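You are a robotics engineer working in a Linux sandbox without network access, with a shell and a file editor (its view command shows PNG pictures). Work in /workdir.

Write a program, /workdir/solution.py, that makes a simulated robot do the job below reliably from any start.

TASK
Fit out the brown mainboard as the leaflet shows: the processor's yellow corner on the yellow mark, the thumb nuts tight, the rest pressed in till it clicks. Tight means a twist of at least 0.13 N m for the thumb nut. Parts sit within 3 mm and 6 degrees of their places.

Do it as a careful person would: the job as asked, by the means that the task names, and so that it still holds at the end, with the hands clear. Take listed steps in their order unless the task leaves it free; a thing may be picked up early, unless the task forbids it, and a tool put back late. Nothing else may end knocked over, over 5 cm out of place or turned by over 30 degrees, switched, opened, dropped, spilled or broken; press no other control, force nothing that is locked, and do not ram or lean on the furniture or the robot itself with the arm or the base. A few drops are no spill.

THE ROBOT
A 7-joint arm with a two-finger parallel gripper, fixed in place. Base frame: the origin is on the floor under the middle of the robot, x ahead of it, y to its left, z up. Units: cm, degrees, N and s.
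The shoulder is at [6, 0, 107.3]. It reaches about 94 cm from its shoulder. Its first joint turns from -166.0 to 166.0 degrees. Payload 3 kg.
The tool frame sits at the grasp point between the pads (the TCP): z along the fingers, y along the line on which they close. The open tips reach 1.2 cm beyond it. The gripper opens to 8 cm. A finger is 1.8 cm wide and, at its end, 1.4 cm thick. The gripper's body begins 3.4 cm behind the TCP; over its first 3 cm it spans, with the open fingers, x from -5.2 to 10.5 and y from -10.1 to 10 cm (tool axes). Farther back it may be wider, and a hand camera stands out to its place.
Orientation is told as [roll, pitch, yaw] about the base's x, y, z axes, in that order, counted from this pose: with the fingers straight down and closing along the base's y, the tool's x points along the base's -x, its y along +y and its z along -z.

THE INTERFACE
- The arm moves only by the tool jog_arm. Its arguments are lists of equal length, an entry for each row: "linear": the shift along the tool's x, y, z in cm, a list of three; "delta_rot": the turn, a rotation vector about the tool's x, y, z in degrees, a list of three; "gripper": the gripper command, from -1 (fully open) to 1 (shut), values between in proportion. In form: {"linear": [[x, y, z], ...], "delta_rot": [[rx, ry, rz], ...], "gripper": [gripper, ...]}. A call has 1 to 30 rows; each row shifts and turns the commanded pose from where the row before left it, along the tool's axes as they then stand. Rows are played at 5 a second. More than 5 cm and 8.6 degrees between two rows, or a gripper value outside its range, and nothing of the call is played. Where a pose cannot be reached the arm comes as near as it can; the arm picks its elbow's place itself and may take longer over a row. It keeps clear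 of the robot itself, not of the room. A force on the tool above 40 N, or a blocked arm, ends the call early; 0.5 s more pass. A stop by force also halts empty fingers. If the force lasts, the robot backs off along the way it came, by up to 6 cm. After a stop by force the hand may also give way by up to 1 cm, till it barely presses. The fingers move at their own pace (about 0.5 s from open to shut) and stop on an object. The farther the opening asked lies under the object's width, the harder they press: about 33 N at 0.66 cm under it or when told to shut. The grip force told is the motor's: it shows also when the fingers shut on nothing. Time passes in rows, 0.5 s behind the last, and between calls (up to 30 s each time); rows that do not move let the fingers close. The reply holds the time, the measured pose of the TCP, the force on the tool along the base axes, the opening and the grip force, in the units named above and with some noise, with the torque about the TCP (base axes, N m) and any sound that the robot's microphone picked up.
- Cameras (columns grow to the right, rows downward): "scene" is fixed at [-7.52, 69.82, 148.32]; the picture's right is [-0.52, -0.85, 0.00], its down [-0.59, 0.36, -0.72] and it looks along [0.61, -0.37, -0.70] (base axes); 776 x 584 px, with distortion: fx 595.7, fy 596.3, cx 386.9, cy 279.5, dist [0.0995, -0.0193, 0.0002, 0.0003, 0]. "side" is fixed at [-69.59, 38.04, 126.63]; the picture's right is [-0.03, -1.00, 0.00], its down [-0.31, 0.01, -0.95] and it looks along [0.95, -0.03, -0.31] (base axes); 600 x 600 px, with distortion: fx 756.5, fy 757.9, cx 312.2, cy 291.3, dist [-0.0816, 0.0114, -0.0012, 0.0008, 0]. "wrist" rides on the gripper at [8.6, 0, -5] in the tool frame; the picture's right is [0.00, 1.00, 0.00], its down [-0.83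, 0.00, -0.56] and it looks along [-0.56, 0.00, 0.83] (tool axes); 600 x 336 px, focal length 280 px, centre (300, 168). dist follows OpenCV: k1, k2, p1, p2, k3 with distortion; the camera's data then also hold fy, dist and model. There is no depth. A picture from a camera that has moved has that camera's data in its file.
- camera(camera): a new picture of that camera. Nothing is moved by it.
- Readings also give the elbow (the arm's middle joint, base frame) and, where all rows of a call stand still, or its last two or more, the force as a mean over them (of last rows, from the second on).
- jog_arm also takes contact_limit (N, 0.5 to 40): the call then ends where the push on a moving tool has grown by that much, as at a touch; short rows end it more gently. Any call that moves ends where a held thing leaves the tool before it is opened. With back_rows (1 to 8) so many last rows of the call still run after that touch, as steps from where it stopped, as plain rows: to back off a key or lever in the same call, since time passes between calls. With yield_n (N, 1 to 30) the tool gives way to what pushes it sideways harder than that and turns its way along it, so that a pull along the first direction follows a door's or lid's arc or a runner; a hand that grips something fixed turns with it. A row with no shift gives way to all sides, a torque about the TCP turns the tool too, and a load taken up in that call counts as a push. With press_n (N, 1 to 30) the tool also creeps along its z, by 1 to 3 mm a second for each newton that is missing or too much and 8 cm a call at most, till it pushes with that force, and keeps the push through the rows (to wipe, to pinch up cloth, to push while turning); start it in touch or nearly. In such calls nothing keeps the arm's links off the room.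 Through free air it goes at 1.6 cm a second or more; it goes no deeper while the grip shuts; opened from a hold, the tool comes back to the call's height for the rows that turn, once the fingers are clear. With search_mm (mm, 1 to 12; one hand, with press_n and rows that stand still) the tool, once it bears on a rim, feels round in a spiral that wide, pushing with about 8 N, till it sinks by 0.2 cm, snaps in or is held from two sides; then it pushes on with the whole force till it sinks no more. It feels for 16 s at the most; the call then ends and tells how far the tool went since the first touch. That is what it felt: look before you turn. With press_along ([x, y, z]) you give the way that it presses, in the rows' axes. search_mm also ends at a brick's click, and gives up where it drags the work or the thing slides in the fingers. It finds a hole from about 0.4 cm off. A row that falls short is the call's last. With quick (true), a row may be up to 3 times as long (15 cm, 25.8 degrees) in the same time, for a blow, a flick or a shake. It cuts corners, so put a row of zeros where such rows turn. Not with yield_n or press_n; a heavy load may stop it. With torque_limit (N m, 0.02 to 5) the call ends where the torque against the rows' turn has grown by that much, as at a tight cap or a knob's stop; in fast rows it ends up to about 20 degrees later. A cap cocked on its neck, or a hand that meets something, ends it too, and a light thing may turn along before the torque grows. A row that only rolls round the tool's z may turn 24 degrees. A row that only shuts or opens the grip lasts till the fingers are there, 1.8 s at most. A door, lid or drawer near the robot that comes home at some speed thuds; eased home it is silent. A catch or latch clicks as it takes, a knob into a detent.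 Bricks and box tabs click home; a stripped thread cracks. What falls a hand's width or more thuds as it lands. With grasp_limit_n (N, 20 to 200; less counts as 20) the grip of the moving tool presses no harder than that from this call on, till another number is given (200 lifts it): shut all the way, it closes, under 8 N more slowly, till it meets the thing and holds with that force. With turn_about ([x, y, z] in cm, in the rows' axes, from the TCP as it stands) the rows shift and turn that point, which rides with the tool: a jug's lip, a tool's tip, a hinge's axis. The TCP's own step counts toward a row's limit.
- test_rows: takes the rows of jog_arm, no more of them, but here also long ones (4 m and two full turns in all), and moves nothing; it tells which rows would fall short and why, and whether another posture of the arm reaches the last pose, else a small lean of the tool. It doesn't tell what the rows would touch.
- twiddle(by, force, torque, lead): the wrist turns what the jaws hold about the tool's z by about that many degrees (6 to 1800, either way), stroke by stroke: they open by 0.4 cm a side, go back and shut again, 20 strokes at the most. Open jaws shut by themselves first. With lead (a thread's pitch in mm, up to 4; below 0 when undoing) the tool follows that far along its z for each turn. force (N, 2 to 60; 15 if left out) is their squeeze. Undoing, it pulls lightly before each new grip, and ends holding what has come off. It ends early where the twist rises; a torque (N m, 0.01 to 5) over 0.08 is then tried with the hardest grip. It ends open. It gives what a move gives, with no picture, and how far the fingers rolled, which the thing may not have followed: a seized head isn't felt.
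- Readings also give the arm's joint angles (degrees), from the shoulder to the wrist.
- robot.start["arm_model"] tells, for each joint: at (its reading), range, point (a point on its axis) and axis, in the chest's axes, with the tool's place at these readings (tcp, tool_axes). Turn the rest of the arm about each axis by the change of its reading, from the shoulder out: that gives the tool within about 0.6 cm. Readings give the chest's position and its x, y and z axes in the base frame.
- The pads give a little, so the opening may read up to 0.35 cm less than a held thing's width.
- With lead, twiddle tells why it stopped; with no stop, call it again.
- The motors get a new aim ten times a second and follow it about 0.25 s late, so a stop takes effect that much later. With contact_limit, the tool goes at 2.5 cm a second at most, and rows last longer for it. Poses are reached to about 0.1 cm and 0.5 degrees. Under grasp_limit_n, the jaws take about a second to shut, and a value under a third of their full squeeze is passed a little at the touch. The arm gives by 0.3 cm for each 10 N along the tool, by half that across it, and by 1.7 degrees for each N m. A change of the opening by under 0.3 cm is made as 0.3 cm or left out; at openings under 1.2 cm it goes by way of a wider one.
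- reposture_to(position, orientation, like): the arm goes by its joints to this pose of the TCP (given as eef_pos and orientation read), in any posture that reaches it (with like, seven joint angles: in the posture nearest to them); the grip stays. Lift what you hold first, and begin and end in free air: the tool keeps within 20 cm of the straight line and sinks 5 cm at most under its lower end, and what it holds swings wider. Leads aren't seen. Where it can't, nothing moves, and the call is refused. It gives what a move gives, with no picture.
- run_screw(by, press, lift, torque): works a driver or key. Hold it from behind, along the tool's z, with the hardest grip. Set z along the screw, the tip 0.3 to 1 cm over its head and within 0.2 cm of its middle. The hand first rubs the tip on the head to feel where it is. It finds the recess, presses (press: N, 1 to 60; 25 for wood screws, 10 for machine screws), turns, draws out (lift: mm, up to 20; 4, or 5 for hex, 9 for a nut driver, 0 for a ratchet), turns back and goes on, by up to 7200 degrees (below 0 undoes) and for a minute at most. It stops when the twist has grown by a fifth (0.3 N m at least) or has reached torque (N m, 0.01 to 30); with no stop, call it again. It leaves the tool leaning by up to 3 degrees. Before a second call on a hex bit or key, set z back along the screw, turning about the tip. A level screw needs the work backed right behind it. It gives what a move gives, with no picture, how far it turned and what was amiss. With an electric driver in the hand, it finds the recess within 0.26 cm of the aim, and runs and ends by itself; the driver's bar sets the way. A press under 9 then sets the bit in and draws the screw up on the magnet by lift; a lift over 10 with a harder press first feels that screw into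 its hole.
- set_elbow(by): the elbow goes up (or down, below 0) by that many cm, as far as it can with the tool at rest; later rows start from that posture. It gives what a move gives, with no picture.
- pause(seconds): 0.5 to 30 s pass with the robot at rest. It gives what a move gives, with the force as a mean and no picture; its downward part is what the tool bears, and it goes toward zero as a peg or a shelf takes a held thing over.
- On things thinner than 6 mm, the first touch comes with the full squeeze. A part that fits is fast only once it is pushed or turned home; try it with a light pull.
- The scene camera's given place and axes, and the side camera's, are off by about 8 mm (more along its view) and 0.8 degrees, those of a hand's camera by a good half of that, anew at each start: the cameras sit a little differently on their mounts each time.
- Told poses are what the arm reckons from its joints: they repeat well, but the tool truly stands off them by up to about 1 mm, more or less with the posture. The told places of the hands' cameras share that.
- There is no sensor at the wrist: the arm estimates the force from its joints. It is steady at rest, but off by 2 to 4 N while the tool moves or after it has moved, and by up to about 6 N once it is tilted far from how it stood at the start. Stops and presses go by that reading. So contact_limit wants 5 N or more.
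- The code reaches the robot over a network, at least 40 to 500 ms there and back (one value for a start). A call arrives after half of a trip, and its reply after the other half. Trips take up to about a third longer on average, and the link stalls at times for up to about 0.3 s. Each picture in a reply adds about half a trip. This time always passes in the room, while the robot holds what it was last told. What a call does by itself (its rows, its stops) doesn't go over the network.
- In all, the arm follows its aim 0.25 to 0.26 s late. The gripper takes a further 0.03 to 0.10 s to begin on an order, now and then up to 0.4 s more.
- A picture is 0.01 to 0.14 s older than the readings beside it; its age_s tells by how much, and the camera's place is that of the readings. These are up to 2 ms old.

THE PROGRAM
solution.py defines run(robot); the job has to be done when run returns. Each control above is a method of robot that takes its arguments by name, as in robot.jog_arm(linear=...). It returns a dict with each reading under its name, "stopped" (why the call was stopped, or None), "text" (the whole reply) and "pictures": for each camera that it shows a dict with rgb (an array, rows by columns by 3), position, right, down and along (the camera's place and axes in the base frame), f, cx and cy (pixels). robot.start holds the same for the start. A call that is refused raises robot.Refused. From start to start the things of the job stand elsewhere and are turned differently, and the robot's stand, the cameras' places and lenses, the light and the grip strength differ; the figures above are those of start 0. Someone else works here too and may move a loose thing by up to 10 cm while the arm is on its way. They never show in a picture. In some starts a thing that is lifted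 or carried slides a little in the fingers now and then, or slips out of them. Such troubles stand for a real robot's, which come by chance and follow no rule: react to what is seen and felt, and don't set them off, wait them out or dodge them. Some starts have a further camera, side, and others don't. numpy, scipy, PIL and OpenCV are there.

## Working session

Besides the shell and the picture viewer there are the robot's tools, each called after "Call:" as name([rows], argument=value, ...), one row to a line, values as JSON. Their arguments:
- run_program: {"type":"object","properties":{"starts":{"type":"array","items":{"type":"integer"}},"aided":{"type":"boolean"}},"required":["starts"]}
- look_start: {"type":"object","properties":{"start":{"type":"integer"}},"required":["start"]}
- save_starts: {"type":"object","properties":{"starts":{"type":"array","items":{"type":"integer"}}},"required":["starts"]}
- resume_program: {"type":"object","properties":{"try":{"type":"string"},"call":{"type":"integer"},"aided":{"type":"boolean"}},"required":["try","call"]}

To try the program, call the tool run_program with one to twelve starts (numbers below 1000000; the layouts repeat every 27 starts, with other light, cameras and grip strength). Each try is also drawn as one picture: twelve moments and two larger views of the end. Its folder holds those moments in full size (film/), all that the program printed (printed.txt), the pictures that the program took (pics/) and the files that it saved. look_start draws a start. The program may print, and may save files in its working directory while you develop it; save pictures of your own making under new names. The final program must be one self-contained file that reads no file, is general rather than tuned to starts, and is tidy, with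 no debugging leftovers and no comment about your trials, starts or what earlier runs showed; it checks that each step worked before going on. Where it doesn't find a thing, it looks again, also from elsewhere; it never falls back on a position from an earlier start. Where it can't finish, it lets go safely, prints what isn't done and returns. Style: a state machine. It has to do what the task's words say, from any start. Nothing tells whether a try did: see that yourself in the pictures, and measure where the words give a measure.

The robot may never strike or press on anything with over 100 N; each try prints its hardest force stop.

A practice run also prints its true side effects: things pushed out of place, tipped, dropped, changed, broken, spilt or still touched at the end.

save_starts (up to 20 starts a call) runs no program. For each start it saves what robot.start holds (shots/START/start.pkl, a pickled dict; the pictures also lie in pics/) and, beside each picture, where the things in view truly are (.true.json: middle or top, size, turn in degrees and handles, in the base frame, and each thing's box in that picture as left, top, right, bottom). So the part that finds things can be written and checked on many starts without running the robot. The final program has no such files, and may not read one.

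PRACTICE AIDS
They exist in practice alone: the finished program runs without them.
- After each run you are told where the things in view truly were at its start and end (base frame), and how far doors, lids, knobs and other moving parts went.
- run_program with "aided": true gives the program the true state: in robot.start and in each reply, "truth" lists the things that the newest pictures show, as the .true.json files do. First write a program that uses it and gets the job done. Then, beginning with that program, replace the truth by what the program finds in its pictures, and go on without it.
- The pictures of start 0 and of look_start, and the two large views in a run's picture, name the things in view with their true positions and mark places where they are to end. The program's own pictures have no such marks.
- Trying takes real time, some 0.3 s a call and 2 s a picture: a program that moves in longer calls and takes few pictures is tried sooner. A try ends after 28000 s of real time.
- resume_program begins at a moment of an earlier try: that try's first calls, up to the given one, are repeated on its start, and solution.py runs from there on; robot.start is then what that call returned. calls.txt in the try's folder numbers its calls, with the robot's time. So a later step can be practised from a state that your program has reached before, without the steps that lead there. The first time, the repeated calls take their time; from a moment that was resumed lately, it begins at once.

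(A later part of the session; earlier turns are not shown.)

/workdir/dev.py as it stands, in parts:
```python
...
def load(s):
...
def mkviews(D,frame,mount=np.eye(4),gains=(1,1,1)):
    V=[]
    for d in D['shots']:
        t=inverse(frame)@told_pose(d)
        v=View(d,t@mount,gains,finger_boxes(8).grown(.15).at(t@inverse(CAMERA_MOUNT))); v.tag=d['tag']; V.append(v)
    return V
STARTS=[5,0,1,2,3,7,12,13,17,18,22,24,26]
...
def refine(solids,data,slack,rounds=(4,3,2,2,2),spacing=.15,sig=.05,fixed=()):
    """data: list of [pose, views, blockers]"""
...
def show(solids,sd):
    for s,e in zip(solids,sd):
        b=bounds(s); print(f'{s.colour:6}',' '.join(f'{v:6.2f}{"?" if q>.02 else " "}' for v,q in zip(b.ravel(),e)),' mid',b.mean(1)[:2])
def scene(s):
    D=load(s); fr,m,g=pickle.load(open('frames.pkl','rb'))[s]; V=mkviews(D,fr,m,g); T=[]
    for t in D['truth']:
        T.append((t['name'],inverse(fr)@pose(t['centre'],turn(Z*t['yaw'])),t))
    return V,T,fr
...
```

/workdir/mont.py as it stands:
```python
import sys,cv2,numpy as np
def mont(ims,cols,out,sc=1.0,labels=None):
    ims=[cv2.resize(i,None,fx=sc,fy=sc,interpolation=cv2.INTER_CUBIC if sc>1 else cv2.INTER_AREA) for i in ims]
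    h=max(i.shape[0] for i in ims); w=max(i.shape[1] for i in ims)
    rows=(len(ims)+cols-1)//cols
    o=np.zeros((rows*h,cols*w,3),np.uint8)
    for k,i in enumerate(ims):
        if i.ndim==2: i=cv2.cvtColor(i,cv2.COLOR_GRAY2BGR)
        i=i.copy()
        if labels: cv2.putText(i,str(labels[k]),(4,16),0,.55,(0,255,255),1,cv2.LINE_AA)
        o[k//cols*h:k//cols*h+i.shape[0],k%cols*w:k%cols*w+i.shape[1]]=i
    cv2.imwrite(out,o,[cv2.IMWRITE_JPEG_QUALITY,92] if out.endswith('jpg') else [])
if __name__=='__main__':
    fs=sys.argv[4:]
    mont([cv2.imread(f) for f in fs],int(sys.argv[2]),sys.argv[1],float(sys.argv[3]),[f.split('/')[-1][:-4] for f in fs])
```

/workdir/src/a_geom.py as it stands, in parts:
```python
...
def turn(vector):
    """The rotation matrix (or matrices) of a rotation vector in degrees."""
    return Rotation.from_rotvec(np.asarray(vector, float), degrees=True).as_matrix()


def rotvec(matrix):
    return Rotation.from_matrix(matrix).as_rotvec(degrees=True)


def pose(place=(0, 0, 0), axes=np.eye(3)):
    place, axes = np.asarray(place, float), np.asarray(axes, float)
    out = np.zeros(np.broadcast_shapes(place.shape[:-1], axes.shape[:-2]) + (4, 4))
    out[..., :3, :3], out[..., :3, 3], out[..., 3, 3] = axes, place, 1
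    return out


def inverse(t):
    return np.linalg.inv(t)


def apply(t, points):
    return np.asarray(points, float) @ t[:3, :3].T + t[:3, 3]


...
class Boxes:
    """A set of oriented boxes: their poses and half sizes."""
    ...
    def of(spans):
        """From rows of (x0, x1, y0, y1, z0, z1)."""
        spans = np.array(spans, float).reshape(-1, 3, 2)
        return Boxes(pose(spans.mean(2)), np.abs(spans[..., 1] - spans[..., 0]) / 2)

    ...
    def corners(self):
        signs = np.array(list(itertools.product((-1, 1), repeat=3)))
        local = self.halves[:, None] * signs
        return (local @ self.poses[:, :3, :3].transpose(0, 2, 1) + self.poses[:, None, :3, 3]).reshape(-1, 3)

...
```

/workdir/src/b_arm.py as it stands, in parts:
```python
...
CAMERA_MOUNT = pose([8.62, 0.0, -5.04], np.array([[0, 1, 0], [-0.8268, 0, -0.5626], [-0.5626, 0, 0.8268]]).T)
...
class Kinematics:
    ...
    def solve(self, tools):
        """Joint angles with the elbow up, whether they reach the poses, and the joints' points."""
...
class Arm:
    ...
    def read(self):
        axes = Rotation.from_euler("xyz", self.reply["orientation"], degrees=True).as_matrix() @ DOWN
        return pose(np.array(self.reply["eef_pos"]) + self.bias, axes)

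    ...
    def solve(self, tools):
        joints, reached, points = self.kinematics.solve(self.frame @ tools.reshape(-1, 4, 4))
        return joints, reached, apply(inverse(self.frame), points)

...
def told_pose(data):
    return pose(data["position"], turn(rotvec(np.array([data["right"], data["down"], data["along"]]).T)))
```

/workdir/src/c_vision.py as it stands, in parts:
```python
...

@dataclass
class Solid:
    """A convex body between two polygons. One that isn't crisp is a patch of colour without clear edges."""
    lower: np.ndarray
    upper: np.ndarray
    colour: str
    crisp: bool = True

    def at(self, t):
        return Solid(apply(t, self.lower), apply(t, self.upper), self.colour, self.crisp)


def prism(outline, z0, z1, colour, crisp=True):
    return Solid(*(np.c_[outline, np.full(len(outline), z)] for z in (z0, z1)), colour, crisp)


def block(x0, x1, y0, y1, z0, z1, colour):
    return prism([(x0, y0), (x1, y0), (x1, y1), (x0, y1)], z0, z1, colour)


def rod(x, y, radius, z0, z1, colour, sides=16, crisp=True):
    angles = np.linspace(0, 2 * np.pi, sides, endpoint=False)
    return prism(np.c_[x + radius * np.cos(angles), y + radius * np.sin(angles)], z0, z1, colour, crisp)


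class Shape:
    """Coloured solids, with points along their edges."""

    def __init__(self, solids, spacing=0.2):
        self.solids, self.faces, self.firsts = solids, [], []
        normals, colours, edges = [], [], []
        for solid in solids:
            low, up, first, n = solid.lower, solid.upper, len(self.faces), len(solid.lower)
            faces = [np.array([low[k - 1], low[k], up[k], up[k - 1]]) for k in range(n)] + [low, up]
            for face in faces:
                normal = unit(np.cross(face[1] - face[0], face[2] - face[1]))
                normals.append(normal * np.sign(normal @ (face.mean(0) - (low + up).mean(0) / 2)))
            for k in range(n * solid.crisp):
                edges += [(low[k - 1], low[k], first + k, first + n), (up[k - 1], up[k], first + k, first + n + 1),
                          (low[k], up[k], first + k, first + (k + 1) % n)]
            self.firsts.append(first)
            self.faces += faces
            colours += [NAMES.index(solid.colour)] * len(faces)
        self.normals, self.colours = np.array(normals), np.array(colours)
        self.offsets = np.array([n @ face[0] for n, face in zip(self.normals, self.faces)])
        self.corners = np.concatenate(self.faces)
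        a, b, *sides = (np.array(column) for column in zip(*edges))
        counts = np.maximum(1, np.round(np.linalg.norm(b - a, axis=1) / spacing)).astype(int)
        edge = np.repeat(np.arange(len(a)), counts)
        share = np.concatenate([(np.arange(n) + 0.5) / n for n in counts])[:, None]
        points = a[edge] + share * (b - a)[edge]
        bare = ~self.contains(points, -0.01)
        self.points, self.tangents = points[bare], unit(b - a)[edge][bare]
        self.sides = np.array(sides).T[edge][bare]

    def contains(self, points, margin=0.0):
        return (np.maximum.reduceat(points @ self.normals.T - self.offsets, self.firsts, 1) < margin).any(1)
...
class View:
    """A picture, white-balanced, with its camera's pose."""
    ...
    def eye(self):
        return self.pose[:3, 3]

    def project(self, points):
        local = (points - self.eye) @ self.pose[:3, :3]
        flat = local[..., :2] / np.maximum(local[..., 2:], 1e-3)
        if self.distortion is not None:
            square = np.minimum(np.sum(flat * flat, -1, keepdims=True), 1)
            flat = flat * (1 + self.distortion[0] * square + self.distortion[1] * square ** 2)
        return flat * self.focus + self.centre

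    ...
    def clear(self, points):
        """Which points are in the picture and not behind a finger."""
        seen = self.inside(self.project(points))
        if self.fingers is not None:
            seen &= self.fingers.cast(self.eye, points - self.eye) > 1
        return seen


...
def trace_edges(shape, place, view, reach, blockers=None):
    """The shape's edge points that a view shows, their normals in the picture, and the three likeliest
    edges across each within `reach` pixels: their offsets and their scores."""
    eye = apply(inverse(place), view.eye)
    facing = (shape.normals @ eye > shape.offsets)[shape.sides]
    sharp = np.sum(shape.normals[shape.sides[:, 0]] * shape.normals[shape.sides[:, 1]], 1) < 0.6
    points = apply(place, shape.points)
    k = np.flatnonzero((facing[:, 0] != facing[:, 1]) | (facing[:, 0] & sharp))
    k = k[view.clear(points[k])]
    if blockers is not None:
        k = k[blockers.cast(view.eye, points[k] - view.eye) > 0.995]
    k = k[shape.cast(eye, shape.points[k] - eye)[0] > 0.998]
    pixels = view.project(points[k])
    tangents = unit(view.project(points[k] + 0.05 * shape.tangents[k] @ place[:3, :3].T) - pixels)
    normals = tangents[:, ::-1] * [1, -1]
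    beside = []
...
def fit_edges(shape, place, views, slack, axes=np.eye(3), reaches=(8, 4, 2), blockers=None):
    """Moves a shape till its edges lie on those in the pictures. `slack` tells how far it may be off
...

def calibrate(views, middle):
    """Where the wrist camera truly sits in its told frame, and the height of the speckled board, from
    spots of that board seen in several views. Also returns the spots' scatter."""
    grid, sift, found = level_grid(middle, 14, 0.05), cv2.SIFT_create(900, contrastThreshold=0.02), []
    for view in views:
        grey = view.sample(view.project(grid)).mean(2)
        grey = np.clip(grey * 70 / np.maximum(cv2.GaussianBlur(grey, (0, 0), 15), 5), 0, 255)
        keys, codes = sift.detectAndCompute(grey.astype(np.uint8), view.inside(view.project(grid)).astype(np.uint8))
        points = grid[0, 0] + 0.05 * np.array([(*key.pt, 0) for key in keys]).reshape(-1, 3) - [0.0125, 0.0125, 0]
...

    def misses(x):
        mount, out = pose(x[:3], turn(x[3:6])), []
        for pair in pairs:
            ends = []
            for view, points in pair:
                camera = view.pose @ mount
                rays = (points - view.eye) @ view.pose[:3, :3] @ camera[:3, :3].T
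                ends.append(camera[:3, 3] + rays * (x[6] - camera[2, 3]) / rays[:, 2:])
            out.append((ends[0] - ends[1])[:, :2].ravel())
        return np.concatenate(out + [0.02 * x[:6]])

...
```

View /workdir/view/a.jpg

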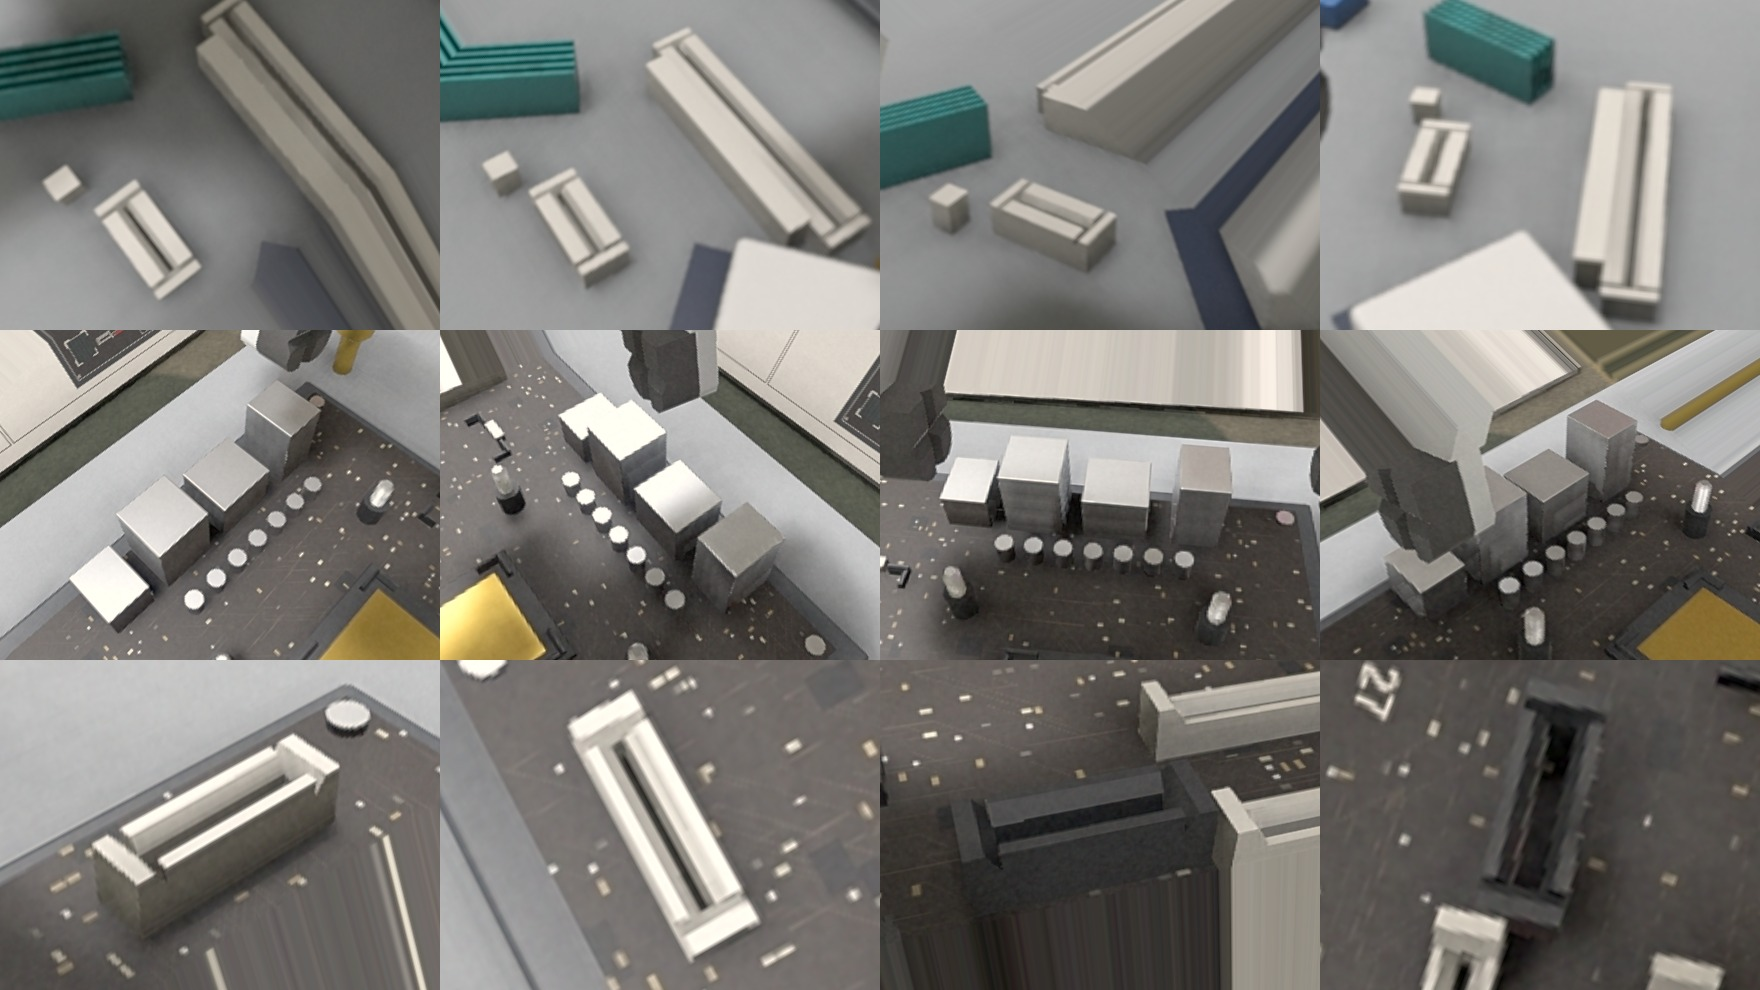

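View /workdir/view/b.jpg

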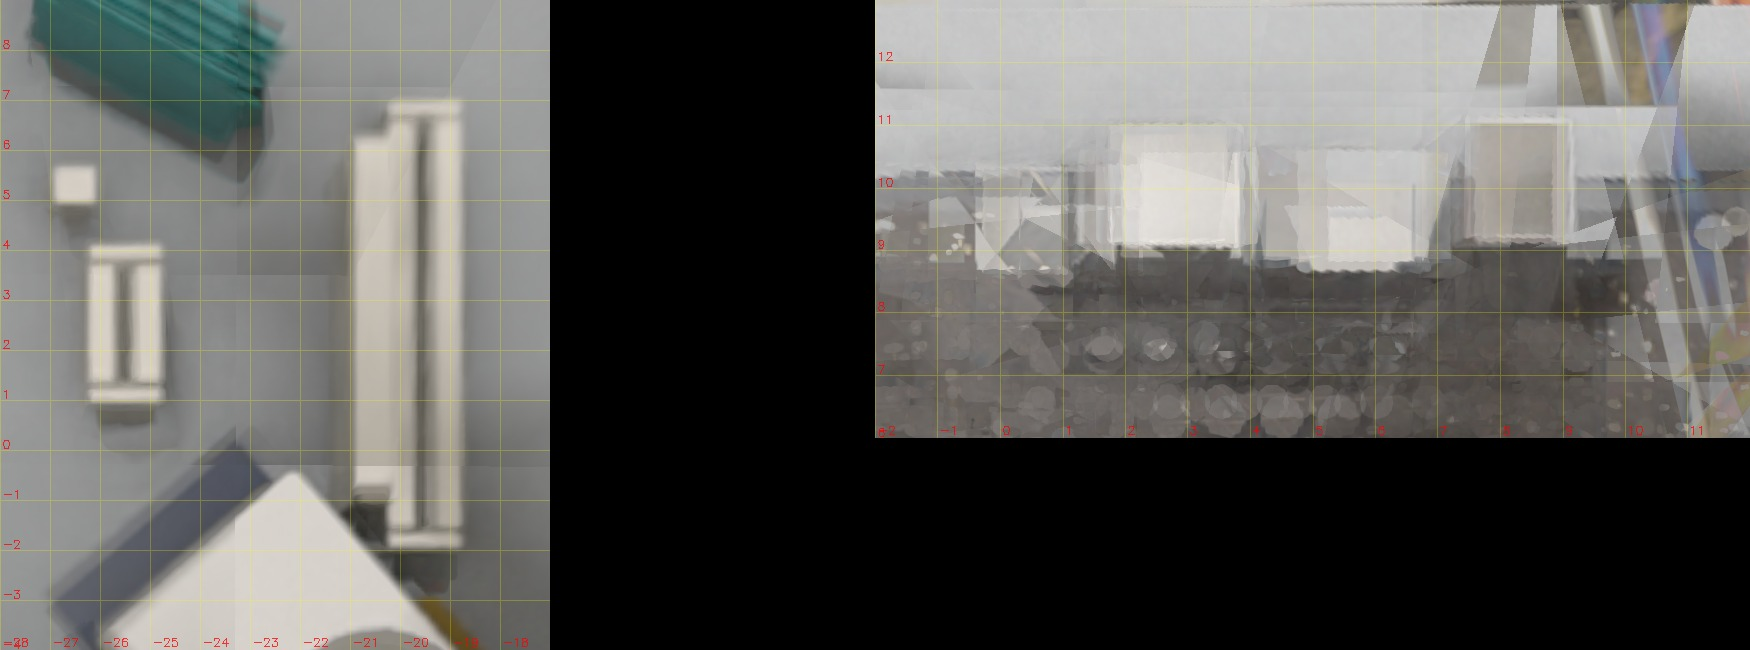

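```bash
cd /workdir && python - <<'E'
p='src/c_vision.py'; s=open(p).read()
s=s.replace('''    """A convex body between two polygons. One that isn't crisp is a patch of colour without clear edges."""
    lower: np.ndarray
    upper: np.ndarray
    colour: str
    crisp: bool = True

    def at(self, t):
        return Solid(apply(t, self.lower), apply(t, self.upper), self.colour, self.crisp)


def prism(outline, z0, z1, colour, crisp=True):
    return Solid(*(np.c_[outline, np.full(len(outline), z)] for z in (z0, z1)), colour, crisp)


def block(x0, x1, y0, y1, z0, z1, colour):
    return prism([(x0, y0), (x1, y0), (x1, y1), (x0, y1)], z0, z1, colour)


def rod(x, y, radius, z0, z1, colour, sides=16, crisp=True):
    angles = np.linspace(0, 2 * np.pi, sides, endpoint=False)
    return prism(np.c_[x + radius * np.cos(angles), y + radius * np.sin(angles)], z0, z1, colour, crisp)
''','''    """A convex body between two polygons. A "plain" one shows all its edges, a "finned" one (fins up,
    along y) only its outline, and a "vague" one none."""
    lower: np.ndarray
    upper: np.ndarray
    colour: str
    finish: str = "plain"

    def at(self, t):
        return Solid(apply(t, self.lower), apply(t, self.upper), self.colour, self.finish)


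def prism(outline, z0, z1, *look):
    return Solid(*(np.c_[outline, np.full(len(outline), z)] for z in (z0, z1)), *look)


def block(x0, x1, y0, y1, z0, z1, *look):
    return prism([(x0, y0), (x1, y0), (x1, y1), (x0, y1)], z0, z1, *look)


def rod(x, y, radius, z0, z1, *look):
    angles = np.linspace(0, 2 * np.pi, 8 + 4 * int(radius / 0.25), endpoint=False)
    return prism(np.c_[x + radius * np.cos(angles), y + radius * np.sin(angles)], z0, z1, *look)
''')
s=s.replace('''            for k in range(n * solid.crisp):''','''            for k in range(n if solid.finish != "vague" else 0):''')
s=s.replace('''        normals, colours, edges = [], [], []''','''        normals, colours, finned, edges = [], [], [], []''')
s=s.replace('''        self.normals, self.colours = np.array(normals), np.array(colours)''','''            finned += [solid.finish == "finned"] * len(faces)
        self.normals, self.colours, self.finned = np.array(normals), np.array(colours), np.array(finned)''')
s=s.replace('''        self.sides = np.array(sides).T[edge][bare]
''','''        self.sides = np.array(sides).T[edge][bare]
        self.sharp = (np.prod(self.normals[self.sides], 1).sum(1) < 0.6) & ~self.finned[self.sides[:, 0]]
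''')
s=s.replace('''    sharp = np.sum(shape.normals[shape.sides[:, 0]] * shape.normals[shape.sides[:, 1]], 1) < 0.6
''','').replace("facing[:, 0] & sharp","facing[:, 0] & shape.sharp")
open(p,'w').write(s)
p='dev.py'; s=open(p).read(); s=s.replace('s.crisp','s.finish'); open(p,'w').write(s)
E
cat > src/d_things.py <<'E'


# ---------------------------------------------------------------------------------------------
# The board, what stands around it, and the parts
# ---------------------------------------------------------------------------------------------

MAT, TABLE = -1.6, -3.0                 # heights of the mat and of the table under it
MAT_SPAN = (-41.0, 41.0, -15.5, 16.5)
CORNERS = list(itertools.product((-1, 1), repeat=2))
STUDS = [(5 + 3.9 * a, 2.2 + 3.9 * b) for a, b in CORNERS]


def about(axis, angle):
    return pose(axes=turn(axis * angle))


def slot(x, y, yaw, length, width, wall, end, colour="white"):
    """A slot on the board: its walls, its two ends and its dark groove."""
    a, b = length / 2, width / 2
    solids = [block(0.25 - a, a - 0.25, -b, b, 0, wall, colour), block(-a, 0.25 - a, -b, b, 0, end, colour),
              block(a - 0.25, a, -b, b, 0, end, colour)]
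    return [s.at(pose([x, y, 0], turn(Z * yaw))) for s in solids]


BOARD = Shape([
    block(-12.2, 12.2, -11.3, 11.3, -0.16, 0, "brown"), block(-13.1, 13.1, -12.3, 12.3, MAT, -0.71, "slate"),
    block(2.71, 7.29, -0.48, 4.88, 0, 0.24, "slate"), block(3.33, 6.67, 0.18, 4.22, 0.24, 0.26, "gold"),
    prism([(1.88, -1.25), (2.88, -1.25), (1.88, -0.25)], 0, 0.01, "gold"),
    *slot(4.2, -5.8, 0, 14.2, 0.78, 0.53, 0.85), *slot(4.2, -8.3, 0, 14.2, 0.78, 0.53, 0.85),
    *slot(-5.5, 4.8, 90, 8.9, 0.8, 0.87, 0.87), *slot(-10.8, 7.7, 90, 3.1, 0.8, 0.87, 0.87),
    *slot(-4.4, -7.8, 0, 2.9, 0.98, 0.75, 0.87, "black"), block(2.4, 7.6, -10.85, -9.95, 0, 1.14, "black"),
    *(rod(11.71 * a, 10.81 * b, 0.31, 0, 0.15, "metal") for a, b in CORNERS),
    *(rod(x, y, 0.45, 0, 1.0, "black") for x, y in STUDS), *(rod(x, y, 0.25, 1.0, 2.03, "metal") for x, y in STUDS),
    block(-0.35, 1.35, 9.2, 11.2, 0, 1.7, "metal"), block(1.8, 3.9, 9.2, 11.2, 0, 3.0, "metal"),
    block(4.4, 6.6, 9.2, 11.2, 0, 2.1, "metal"), block(7.5, 9.1, 9.2, 11.2, 0, 3.4, "metal"),
    block(1.9, 8.5, 7.9, 8.6, 0, 1.0, "slate", "vague"),
], spacing=0.3)
E
cat > t8.py <<'E'
from dev import *
F=pickle.load(open('frames.pkl','rb'))
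data=[]
for s in STARTS:
    V,T,fr=scene(s); W=V[:5] if s!=5 else V[:15]
    f=fit_edges(BOARD,np.eye(4),W,[2,2,1e-4,1e-4,1e-4,3],reaches=(3,2))
    F[s]=(fr@f.pose,)+F[s][1:]
    W=V[:5] if s!=5 else [v for v in V if v.clear(np.array([[3,0,0.]]))[0]]
    e=np.array([fit_edges(BOARD,f.pose,[v],[.2,.2,.2,1e-4,1e-4,1e-4],reaches=(3,2)).pose[:3,3]-f.pose[:3,3] for v in W])
    print(s,f.pose[:3,3],round(f.support,2),'single view std',e.std(0),'max',np.abs(e).max(0))
    if s in(5,22,24,3): data.append([f.pose,W[:15],None])
pickle.dump(F,open('frames.pkl','wb'))
S,sd=refine(BOARD.solids,data,[1,1,1e-4,1e-4,1e-4,1],rounds=(6,4,2),spacing=.2,fixed=[5]); show(S[2:21]+S[-5:],np.r_[sd[2:21],sd[-5:]])
E
OMP_NUM_THREADS=1 python t8.py
```

```text
5 [-0.002 -0.01  -0.   ] 0.82 single view std [0.041 0.037 0.035] max [0.118 0.11  0.101]
0 [-0.009 -0.002  0.   ] 0.7 single view std [0.014 0.015 0.027] max [0.02  0.029 0.057]
1 [-0.019 -0.017 -0.   ] 0.75 single view std [0.017 0.012 0.01 ] max [0.032 0.026 0.02 ]
2 [-0.015 -0.018 -0.   ] 0.74 single view std [0.017 0.008 0.009] max [0.022 0.014 0.027]
3 [-0.013 -0.016 -0.   ] 0.77 single view std [0.018 0.014 0.015] max [0.028 0.025 0.034]
7 [-0.011 -0.017 -0.   ] 0.75 single view std [0.014 0.012 0.015] max [0.02  0.023 0.029]
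12 [-0.049 -0.025  0.   ] 0.63 single view std [0.041 0.086 0.013] max [0.069 0.135 0.149]
13 [-0.006 -0.015 -0.   ] 0.71 single view std [0.015 0.007 0.013] max [0.027 0.011 0.033]
17 [ 0.031  0.002 -0.   ] 0.59 single view std [0.052 0.098 0.052] max [0.102 0.167 0.216]
18 [-0.001  0.008  0.   ] 0.62 single view std [0.024 0.056 0.028] max [0.053 0.099 0.111]
22 [-0.01  -0.015 -0.   ] 0.81 single view std [0.011 0.006 0.013] max [0.02  0.01  0.022]
24 [-0.024 -0.015 -0.   ] 0.8 single view std [0.013 0.027 0.012] max [0.021 0.054 0.027]
26 [-0.01  -0.022 -0.   ] 0.73 single view std [0.018 0.012 0.014] max [0.026 0.018 0.021]
slate    2.72    7.29   -0.50    4.88    0.21    0.22   mid [5.008 2.192]
gold     3.35    6.67    0.18    4.21    0.26    0.26   mid [5.011 2.192]
gold     1.89?   2.85?  -1.23?  -0.27?  -0.02?  -0.02?  mid [ 2.371 -0.748]
white   -2.72?  10.91   -6.20   -5.43   -0.02?   0.52   mid [ 4.099 -5.815]
white   -2.89   -2.66   -6.19   -5.44   -0.01?   0.83   mid [-2.773 -5.815]
white   11.05   11.31   -6.19   -5.44   -0.01?   0.83   mid [11.18  -5.814]
white   -2.73?  10.93   -8.70   -7.93   -0.03?   0.53   mid [ 4.098 -8.317]
white   -2.90   -2.66   -8.69   -7.94   -0.02?   0.83   mid [-2.778 -8.315]
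white   11.07   11.30   -8.70   -7.93    0.01?   0.83   mid [11.181 -8.315]
white   -5.92   -5.07    0.55?   8.98?   0.86    0.87   mid [-5.499  4.762]
white   -5.91   -5.10    0.34    0.56?   0.01?   0.87?  mid [-5.507  0.447]
white   -5.91   -5.11?   9.02?   9.23    0.03?   0.88?  mid [-5.509  9.123]
white  -11.22  -10.36    6.36?   9.00?   0.18?   0.89   mid [-10.789   7.679]
white  -11.21? -10.38    6.16    6.37?  -0.01?   0.85?  mid [-10.797   6.263]
white  -11.21? -10.41?   9.00?   9.23    0.01?   0.88?  mid [-10.807   9.112]
black   -5.62?  -3.16?  -8.21   -7.39   -0.13?   0.76   mid [-4.395 -7.804]
black   -5.84   -5.60   -8.31   -7.33   -0.01?   0.87   mid [-5.723 -7.818]
black   -3.20   -2.94   -8.32?  -7.32   -0.02?   0.86?  mid [-3.071 -7.821]
black    2.42    7.60  -10.86   -9.97   -0.03?   1.15   mid [  5.012 -10.418]
metal   -0.39    1.20    9.30   11.28   -0.00?   1.43   mid [ 0.405 10.288]
metal    1.82    3.79    9.30   11.29   -0.02?   2.73   mid [ 2.808 10.296]
metal    4.51    6.70    9.30   11.29   -0.00?   1.92   mid [ 5.605 10.297]
metal    7.61    9.20    9.31   11.29   -0.01?   2.93   mid [ 8.403 10.3  ]
slate    1.90?   8.50?   7.90?   8.60?   0.00?   1.00?  mid [5.2  8.25]
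```

```bash
cd /workdir && cat > t9.py <<'E'
from dev import *
for s in (12,17,18,22):
    D=load(s); V,T,fr=scene(s)
    for d,v in list(zip(D['shots'],V))[:5]:
        e=fit_edges(BOARD,np.eye(4),[v],[.2,.2,.2,1e-4,1e-4,1e-4],reaches=(4,3,2))
        print(s,e.pose[:3,3],round(e.support,2),d.get('age_s'),((told_pose(d)@inverse(CAMERA_MOUNT))[:3,3]-d['reply']['eef_pos'])@fr[:3,:3],d['reply']['joint angles'])
print(d.keys(),d['reply'].keys()); print(d['reply']['text'])
E
OMP_NUM_THREADS=1 python t9.py; head -12 runs/008_start17/calls.txt | cut -c1-200
```

```text
12 [-0.019 -0.007  0.129] 0.84 0.048 [ 0.049 -0.037  0.005] [25.7, 20.1, 6.3, 108.3, -7.2, 71.5, -9.6]
12 [0.069 0.057 0.137] 0.74 0.033 [ 0.041  0.004 -0.003] [21.1, 20.7, 11.7, 124.8, -32.8, 36.0, -76.1]
12 [-0.02   0.134  0.148] 0.8 0.024 [ 0.047 -0.037  0.009] [-4.6, 26.3, 34.4, 123.3, -24.5, 32.1, -178.0]
12 [ 0.003 -0.117  0.109] 0.72 0.036 [ 0.044 -0.045  0.01 ] [1.2, 16.3, 31.2, 148.6, 36.0, -4.8, -51.7]
12 [-0.052  0.075  0.128] 0.81 0.028 [ 0.056 -0.018  0.014] [31.1, 22.9, -4.2, 119.1, 22.4, 45.2, 55.2]
17 [-0.017  0.015 -0.216] 0.83 0.126 [-0.077  0.028 -0.003] [10.9, 23.1, 17.9, 105.1, -13.2, 72.7, -10.1]
17 [-0.052 -0.062 -0.184] 0.74 0.097 [-0.044  0.025 -0.001] [5.8, 23.7, 22.3, 122.1, -39.7, 37.5, -76.7]
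17 [-0.007 -0.166 -0.125] 0.81 0.096 [-0.041 -0.003  0.01 ] [-19.1, 33.1, 45.1, 119.2, -35.8, 36.9, -175.6]
17 [-0.017  0.111 -0.069] 0.74 0.122 [-0.052 -0.016 -0.017] [-9.4, 18.4, 32.7, 146.7, 20.0, -2.7, -44.7]
17 [ 0.103 -0.115 -0.191] 0.8 0.095 [-0.067 -0.008 -0.003] [17.4, 25.3, 4.9, 115.2, 16.2, 46.8, 55.4]
18 [-0.002  0.01  -0.111] 0.79 0.085 [-0.023 -0.016  0.001] [45.9, 32.0, -21.3, 92.2, 4.8, 76.8, -21.1]
18 [-0.019 -0.053 -0.078] 0.67 0.083 [-0.015 -0.051  0.019] [41.7, 28.5, -12.6, 113.2, -14.4, 36.0, -92.7]
18 [ 0.008 -0.099 -0.086] 0.67 0.092 [-0.071 -0.045 -0.001] [12.4, 30.9, 15.5, 110.0, -10.5, 35.8, -191.3]
18 [-0.005  0.065 -0.028] 0.64 0.093 [-0.051 -0.028 -0.041] [25.8, 20.7, 3.8, 134.6, 50.5, 5.9, -65.6]
18 [ 0.053 -0.047 -0.084] 0.74 0.078 [-0.013 -0.088  0.017] [46.0, 34.7, -25.2, 103.2, 34.4, 55.9, 46.8]
22 [-0.01   0.003 -0.023] 0.87 0.108 [-0.047 -0.002 -0.014] [16.8, 20.7, 15.9, 108.2, -10.1, 71.9, -7.4]
22 [0.02  0.001 0.015] 0.76 0.107 [-0.074 -0.022  0.02 ] [12.9, 21.7, 20.1, 124.3, -37.7, 37.8, -73.0]
22 [ 0.003  0.009 -0.018] 0.85 0.105 [-0.037 -0.015 -0.002] [-12.8, 29.5, 42.7, 122.7, -33.2, 34.1, -172.2]
22 [-0.012  0.006 -0.011] 0.76 0.087 [-0.048 -0.008 -0.008] [-1.9, 16.4, 31.8, 150.1, 22.2, -5.7, -40.3]
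22 [ 0.002 -0.009 -0.014] 0.84 0.098 [-0.034 -0.024 -0.017] [22.8, 22.7, 4.3, 119.7, 18.4, 43.7, 57.8]
dict_keys(['position', 'right', 'down', 'along', 'f', 'cx', 'cy', 'age_s', 'rgb', 'tag', 'reply']) dict_keys(['stopped', 'text', 'clock', 'eef_pos', 'orientation', 'contact_force', 'wrist_torque', 'grip_width', 'finger_force', 'joint angles', 'elbow', "joints allow a turn about the tool's z of", 'chest position', 'chest axes'])
clock: 22.4
eef_pos: [55.2, 28.19, 86.72]
orientation: [0.1, 14.9, -45.0]
contact_force: [0.5, -1.1, 0.4]
wrist_torque: [0.0, -0.04, 0.1]
grip_width: 7.99
finger_force: 0.0
joint angles: [22.8, 22.7, 4.3, 119.7, 18.4, 43.7, 57.8]
elbow: [23.99, 8.21, 133.3]
joints allow a turn about the tool's z of: [70.0, -310.0]
chest position: [-0.01, 0.01, 107.3]
chest axes: [[1.0, 0.0, 0.0], [0.0, 1.0, 0.0], [0.0, 0.0, 1.0]]
1 3.2 s jog_arm
2 3.6 s camera
3 8.0 s jog_arm
4 8.4 s camera
5 12.4 s jog_arm
6 12.9 s camera
7 19.5 s jog_arm
8 19.9 s camera
9 24.1 s jog_arm
10 24.5 s camera
11 27.4 s jog_arm
12 27.8 s camera
```

```bash
cd /workdir && cat > t9.py <<'E'
from dev import *
import inspect
src=open('src/c_vision.py').read(); src=src[src.index('def calibrate'):]
src=src[:src.index('    def misses')]+'''    return pairs
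'''
exec(src.replace('def calibrate','def getpairs'))
for s in STARTS[1:]:
    D=load(s); fr=pickle.load(open('frames.pkl','rb'))[s][0]; V=mkviews(D,fr)[:5]; pairs=getpairs(V,np.zeros(3))
    def misses(x,use):
        mount,out=pose(x[:3],turn(x[3:6])),[]; x=x.copy(); x[7:]*=use
        for pair in pairs:
            ends=[]
            for view,points in pair:
                camera=view.pose@mount; q=(points-view.eye)@view.pose[:3,:3]; q=q/q[:,2:]
                q[:,:2]*=(1+x[7]/100+x[8]/100*np.sum(q[:,:2]**2,1,keepdims=True)); q[:,1]*=1+x[9]/100; q[:,:2]+=x[10:12]/280
                rays=q@camera[:3,:3].T; ends.append(camera[:3,3]+rays*(x[6]-camera[2,3])/rays[:,2:])
            out.append((ends[0]-ends[1])[:,:2].ravel())
        return np.concatenate(out+[.002*x])
    print(s,D['shots'][0]['f'],sum(len(p[0][1]) for p in pairs))
    for use in([0,0,0,0,0],[1,0,0,0,0],[1,1,1,1,1]):
        b=least_squares(misses,np.zeros(12),loss='soft_l1',f_scale=.02,args=(np.array(use),)); print('   ',b.x,round(1.5*np.median(np.abs(b.fun)),4))
E
OMP_NUM_THREADS=1 python t9.py
```

```text
0 280.3 268
    [-0.607  0.097  0.472 -0.064 -0.284 -0.413 -0.003  0.     0.     0.     0.     0.   ] 0.0259
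    [-0.606  0.099  0.471 -0.06  -0.285 -0.413 -0.001  0.042  0.     0.     0.     0.   ] 0.0257
    [-0.604  0.1    0.477  0.071 -0.268 -0.421  0.003  0.23   0.271  0.028 -0.138  0.672] 0.0255
1 280.3 242
    [-0.097  0.212  0.418 -0.115 -0.198 -0.106 -0.017  0.     0.     0.     0.     0.   ] 0.0279
    [-0.097  0.219  0.414 -0.102 -0.199 -0.106 -0.01   0.134  0.     0.     0.     0.   ] 0.0279
    [-0.088  0.182  0.529  0.1   -0.232 -0.034 -0.02   0.253  0.667  0.006  0.076  1.497] 0.027
2 280.3 211
    [ 0.067  0.196  0.318 -0.26  -0.008  0.198 -0.037  0.     0.     0.     0.     0.   ] 0.0262
    [ 0.071  0.218  0.295 -0.218 -0.018  0.201 -0.017  0.349  0.     0.     0.     0.   ] 0.0246
    [ 0.063  0.223  0.281 -0.306 -0.106  0.296 -0.018  0.068 -0.24   0.009  0.573 -0.512] 0.0221
3 280.3 291
    [ 0.188 -0.082 -0.532  0.138  0.598 -0.075 -0.025  0.     0.     0.     0.     0.   ] 0.0284
    [ 0.184 -0.096 -0.514  0.111  0.604 -0.075 -0.038 -0.214  0.     0.     0.     0.   ] 0.0286
    [ 0.178 -0.119 -0.414  0.007  0.349  0.21  -0.049 -0.788  0.117 -0.016  1.385 -0.176] 0.0247
7 280.3 99
    [ 0.011 -0.03  -0.532 -0.395 -0.292  0.157 -0.014  0.     0.     0.     0.     0.   ] 0.0196
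    [ 0.011 -0.031 -0.532 -0.396 -0.293  0.158 -0.014 -0.014  0.     0.     0.     0.   ] 0.0196
    [-0.001 -0.059 -0.394 -0.471 -0.355  0.226 -0.036 -0.401  0.584 -0.006  0.508 -0.072] 0.0171
12 280.3 202
    [ 0.299 -0.384 -0.139 -0.37   0.287  0.359 -0.031  0.     0.     0.     0.     0.   ] 0.026
    [ 0.313 -0.324 -0.185 -0.255  0.261  0.409  0.027  0.917  0.     0.     0.     0.   ] 0.0238
    [ 0.313 -0.295 -0.207 -0.224  0.227  0.432  0.039  0.829  0.16   0.138  0.206 -0.144] 0.0215
13 280.3 178
    [ 0.498 -0.468 -0.29   0.042  0.23  -0.554 -0.018  0.     0.     0.     0.     0.   ] 0.0178
    [ 0.497 -0.477 -0.28   0.023  0.228 -0.549 -0.028 -0.183  0.     0.     0.     0.   ] 0.0167
    [ 0.498 -0.526 -0.067 -0.307  0.113 -0.438 -0.061 -0.536  0.007 -0.205  0.493 -1.014] 0.0166
17 280.3 195
    [ 0.371 -0.321 -0.537  0.291 -0.017  0.154  0.035  0.     0.     0.     0.     0.   ] 0.0414
    [ 0.352 -0.389 -0.394  0.149  0.002  0.014 -0.031 -1.152  0.     0.     0.     0.   ] 0.0356
    [ 0.343 -0.302 -0.455  0.281  0.092 -0.146  0.016 -1.043  0.586  0.369 -0.4   -0.244] 0.0282
18 280.3 215
    [-0.278 -0.146  0.304 -0.088 -0.653  0.989  0.064  0.     0.     0.     0.     0.   ] 0.0232
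    [-0.268 -0.111  0.292 -0.02  -0.683  1.047  0.099  0.498  0.     0.     0.     0.   ] 0.0215
    [-0.272 -0.148  1.037 -0.86  -1.039  1.101  0.022 -1.933  5.825  0.111  2.129 -3.857] 0.0257
22 280.3 268
    [-0.031  0.045  0.233 -0.015  0.193  0.163 -0.025  0.     0.     0.     0.     0.   ] 0.0211
    [-0.03   0.056  0.218  0.007  0.192  0.152 -0.017  0.213  0.     0.     0.     0.   ] 0.02
    [-0.037  0.082  0.098 -0.023  0.115  0.222 -0.009  0.009 -0.647  0.085  0.483 -0.458] 0.0192
24 280.3 197
    [ 0.069  0.088 -0.191 -0.092  0.5    0.743 -0.017  0.     0.     0.     0.     0.   ] 0.0265
    [ 0.067  0.098 -0.207 -0.072  0.504  0.728 -0.008  0.184  0.     0.     0.     0.   ] 0.0262
    [ 0.047 -0.011 -0.304 -0.808 -0.492  1.961 -0.083 -2.618 -3.679 -0.285  5.16  -2.587] 0.0408
26 280.3 231
    [-0.19   0.369 -0.196  0.293 -0.161  0.077 -0.056  0.     0.     0.     0.     0.   ] 0.0206
    [-0.193  0.339 -0.173  0.238 -0.153  0.112 -0.083 -0.596  0.     0.     0.     0.   ] 0.0195
    [-0.195  0.362 -0.325  0.171 -0.18   0.168 -0.078 -0.721 -1.082  0.006  0.139 -0.628] 0.0182
```

```bash
cd /workdir && python - <<'E'
p='src/c_vision.py'; s=open(p).read()
open('sift_cal.py','w').write(s[s.index('def calibrate'):])
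s=s[:s.index('@dataclass\nclass Fit')]+'''@dataclass
class Fit:
    pose: np.ndarray
    support: float                      # the share of the expected edge points that the pictures bear out
    count: int                          # how many were expected
    mount: np.ndarray                   # how the camera had to be moved on the hand


def fit_edges(shape, place, views, slack, axes=np.eye(3), reaches=(8, 4, 2), blockers=None):
    """Moves a shape till its edges lie on those in the pictures. `slack` tells how far it may be off
    along and about the given axes; six more numbers let the views' camera move on its mount too."""
    free = len(slack)
    total, mount, support, count = np.zeros(12), np.eye(4), 0.0, 0
    stiffness = np.diag(1 / np.maximum(slack, 1e-4) ** 2)
    for reach in reaches:
        rates, offsets, scores = [], [], []
        for view in views:
            k, pixels, normals, found, score = trace_edges(shape, place, view, reach, blockers)
            points, moves = apply(place, shape.points[k]), []
            for rows, pivot in ((axes.T, place[:3, 3]), (-view.pose[:3, :3].T, view.eye))[:free // 6]:
                moves += [np.broadcast_to(a, points.shape) for a in rows]
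                moves += [np.radians(np.cross(a, points - pivot)) for a in rows]
            rates.append(np.sum((view.project(points + 0.01 * np.array(moves)) - pixels) * normals, 2).T / 0.01)
            offsets.append(found)
            scores.append(score)
        rates, offsets, scores = (np.concatenate(a) for a in (rates, offsets, scores))
        change, count = np.zeros(12), len(rates)
        for spread in np.geomspace(0.6 * reach, max(0.2 * reach, 0.5), 12):
            weights = scores * np.exp(-0.5 * ((offsets - (rates @ change[:free])[:, None]) / spread) ** 2)
            support = float(np.minimum(weights.sum(1) / 0.25, 1).sum()) / max(count, 1)
            weights /= (weights.sum(1, keepdims=True) + 0.15) * (1 + spread) ** 2
            change[:free] = np.linalg.solve(rates.T @ (rates * weights.sum(1, keepdims=True)) + stiffness,
                                            rates.T @ np.sum(weights * offsets, 1) - stiffness @ total[:free])
        total += change
        place = pose(place[:3, 3] + axes @ change[:3], turn(axes @ change[3:6]) @ place[:3, :3])
        nudge = pose(change[6:9], turn(change[9:]))
        mount = mount @ nudge
        for view in views:
            view.pose = view.pose @ nudge
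    return Fit(place, support, count, mount)
'''
open(p,'w').write(s)
p='src/d_things.py'; s=open(p).read()
s=s.replace('''    block(-0.35, 1.35, 9.2, 11.2, 0, 1.7, "metal"), block(1.8, 3.9, 9.2, 11.2, 0, 3.0, "metal"),
    block(4.4, 6.6, 9.2, 11.2, 0, 2.1, "metal"), block(7.5, 9.1, 9.2, 11.2, 0, 3.4, "metal"),''','''    block(-0.4, 1.2, 9.3, 11.3, 0, 1.43, "metal"), block(1.8, 3.8, 9.3, 11.3, 0, 2.73, "metal"),
    block(4.5, 6.7, 9.3, 11.3, 0, 1.92, "metal"), block(7.6, 9.2, 9.3, 11.3, 0, 2.93, "metal"),''')
open(p,'w').write(s)
E
cat > t8.py <<'E'
from dev import *
F=pickle.load(open('frames.pkl','rb')); rng=np.random.default_rng(0)
for s in STARTS:
    D=load(s); fr,m,g=F[s]; out=[]
    for k in range(2):
        V=mkviews(D,fr,np.eye(4),g); W=V[:5] if s!=5 else (V[:15] if k==0 else V[15:]); t=time.time()
        P=pose(rng.normal(0,.25,3),turn(Z*rng.normal(0,.7))) if s!=5 else np.eye(4)
        f=fit_edges(BOARD,P,W,[2,2,2,0.02,0.02,3,.5,.5,.5,.5,.5,.5],reaches=(16,12,8,4,2,2))
        e=np.array([fit_edges(BOARD,f.pose,[v],[.2,.2,.2,0,0,0],reaches=(3,2)).pose[:3,3]-f.pose[:3,3] for v in W[:15]])
        print(s,f.pose[:3,3],rotvec(f.pose[:3,:3]),round(f.support,2),'m',f.mount[:3,3],rotvec(f.mount[:3,:3]),'std',e.std(0),round(time.time()-t,1))
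        if k==0: keep=(fr@f.pose,f.mount,g)
    F[s]=keep
pickle.dump(F,open('frames2.pkl','wb'))
E
OMP_NUM_THREADS=1 python t8.py
```

```text
5 [-0.001 -0.003 -0.468] [ 0.011 -0.032  0.022] 0.86 m [-0.315 -0.567  0.227] [-0.029  0.219  0.221] std [0.014 0.012 0.013] 4.1
5 [ 0.031  0.004 -0.015] [0.009 0.015 0.044] 0.67 m [-0.362 -0.405 -0.161] [-0.006  0.29   0.287] std [0.082 0.068 0.044] 3.9
0 [-0.004 -0.016  0.04 ] [ 0.005 -0.008 -0.369] 0.78 m [-0.606  0.117  0.445] [-0.018 -0.296 -0.157] std [0.007 0.013 0.018] 1.6
0 [-0.004 -0.016  0.048] [ 0.004 -0.005 -0.334] 0.77 m [-0.609  0.12   0.437] [-0.017 -0.287 -0.192] std [0.007 0.015 0.018] 1.7
1 [0.002 0.004 0.023] [-0.008  0.012 -0.162] 0.82 m [-0.077  0.259  0.427] [-0.03  -0.257  0.079] std [0.012 0.008 0.013] 1.6
1 [0.002 0.004 0.023] [-0.008  0.012 -0.161] 0.82 m [-0.077  0.259  0.427] [-0.03  -0.257  0.079] std [0.012 0.008 0.013] 1.7
2 [ 0.002  0.002 -0.004] [ 0.006 -0.011 -0.054] 0.8 m [0.1   0.22  0.327] [-0.218 -0.108  0.243] std [0.015 0.009 0.01 ] 1.7
2 [0.005 0.021 0.379] [-0.02  -0.013 -0.111] 0.72 m [ 0.105  0.35  -0.034] [-0.214 -0.125  0.307] std [0.009 0.07  0.079] 1.6
3 [-0.004  0.002  0.015] [-0.017 -0.011 -0.272] 0.83 m [ 0.221 -0.055 -0.585] [0.178 0.514 0.189] std [0.019 0.011 0.014] 1.6
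3 [-0.004  0.002  0.015] [-0.017 -0.011 -0.271] 0.83 m [ 0.221 -0.055 -0.585] [0.178 0.514 0.188] std [0.019 0.011 0.014] 1.6
7 [-0.001  0.002  0.004] [-0.009 -0.015 -0.093] 0.81 m [ 0.014 -0.039 -0.49 ] [-0.427 -0.314  0.149] std [0.012 0.012 0.013] 1.6
7 [-0.001  0.002  0.005] [-0.01  -0.015 -0.09 ] 0.81 m [ 0.013 -0.039 -0.49 ] [-0.427 -0.313  0.146] std [0.012 0.012 0.013] 1.6
12 [-0.008  0.056 -0.042] [ 0.019 -0.005 -0.194] 0.83 m [ 0.32  -0.418  0.005] [-0.434  0.231  0.448] std [0.007 0.014 0.017] 1.6
12 [-0.008  0.056 -0.042] [ 0.019 -0.005 -0.193] 0.83 m [ 0.32  -0.418  0.005] [-0.434  0.231  0.448] std [0.007 0.014 0.017] 1.7
13 [ 0.002  0.002 -0.063] [-0.018 -0.007 -0.238] 0.78 m [ 0.542 -0.554 -0.203] [-0.12   0.105 -0.33 ] std [0.003 0.007 0.014] 1.6
13 [ 0.002  0.001 -0.063] [-0.018 -0.007 -0.238] 0.78 m [ 0.542 -0.554 -0.203] [-0.12   0.105 -0.33 ] std [0.003 0.007 0.014] 1.6
17 [ 0.001 -0.067  0.03 ] [-0.045  0.02  -0.408] 0.83 m [ 0.453 -0.293 -0.636] [ 0.358 -0.209  0.518] std [0.017 0.018 0.022] 1.6
17 [ 0.001 -0.067  0.03 ] [-0.045  0.019 -0.409] 0.83 m [ 0.453 -0.293 -0.637] [ 0.359 -0.21   0.52 ] std [0.017 0.018 0.022] 1.6
18 [ 0.005 -0.043  0.029] [-0.019 -0.016 -0.009] 0.76 m [-0.345 -0.196  0.113] [-0.161 -0.486  0.45 ] std [0.005 0.006 0.013] 1.5
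18 [ 0.005 -0.043  0.029] [-0.019 -0.016 -0.011] 0.76 m [-0.344 -0.196  0.113] [-0.161 -0.487  0.452] std [0.005 0.006 0.013] 1.4
22 [-0.     0.002 -0.006] [-0.004 -0.    -0.054] 0.87 m [-0.026  0.058  0.165] [0.012 0.177 0.245] std [0.009 0.006 0.014] 1.6
22 [-0.     0.002 -0.006] [-0.004 -0.    -0.05 ] 0.87 m [-0.027  0.058  0.165] [0.012 0.178 0.241] std [0.008 0.006 0.014] 1.6
24 [ 0.     0.012 -0.025] [ 0.008 -0.004 -0.074] 0.86 m [ 0.076  0.068 -0.094] [-0.126  0.485  0.447] std [0.011 0.012 0.013] 1.6
24 [ 0.     0.012 -0.025] [ 0.008 -0.004 -0.073] 0.86 m [ 0.076  0.068 -0.094] [-0.126  0.485  0.446] std [0.011 0.012 0.013] 1.5
26 [-0.002  0.007 -0.037] [-0.001  0.    -0.118] 0.8 m [-0.171  0.352 -0.155] [ 0.255 -0.217  0.295] std [0.013 0.007 0.013] 1.6
26 [-0.002  0.008 -0.037] [-0.001  0.    -0.117] 0.8 m [-0.17   0.352 -0.155] [ 0.255 -0.217  0.294] std [0.013 0.007 0.013] 1.5
```

```bash
cd /workdir && cat > t7.py <<'E'
from dev import *
pickle.dump(pickle.load(open('frames2.pkl','rb'))|{5:pickle.load(open('frames.pkl','rb'))[5]},open('frames3.pkl','wb'))
D=pickle.load(open('shots/3/start.pkl','rb')); print(D['pictures']['scene'].keys())
fr=pickle.load(open('frames.pkl','rb'))[3][0]
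ims=[]
for c in('scene','side'):
    if c not in D['pictures']: continue
    d=D['pictures'][c]; v=View(d,inverse(fr)@told_pose(d)); im=cv2.resize(d['rgb'][:,:,::-1],None,fx=1.5,fy=1.5)
    B=Boxes.of([(-27.5,15.5,0,.5,0,30)]).at(pose([0,17,-3],turn(X*-27)))+Boxes.of([(-41,41,-15.5,16.5,-3,-1.6),(43.5,72,-15,4,-3,-.8),(18,26,21,33,-3,1),(-70,75,-17.5,45,-3.1,-3)])
    for C in B.corners().reshape(-1,8,3):
        for i,j in itertools.combinations(range(8),2):
            if bin(i^j).count('1')==1:
                p=(v.project(np.linspace(C[i],C[j],12))*1.5).astype(np.int32); cv2.polylines(im,[p],False,(0,0,255),1)
    ims.append(im)
mont(ims,2,'view/a.jpg')
E
python t7.py; cp frames3.pkl frames.pkl
```

```text
dict_keys(['position', 'right', 'down', 'along', 'f', 'cx', 'cy', 'fy', 'dist', 'model', 'age_s', 'rgb'])
```

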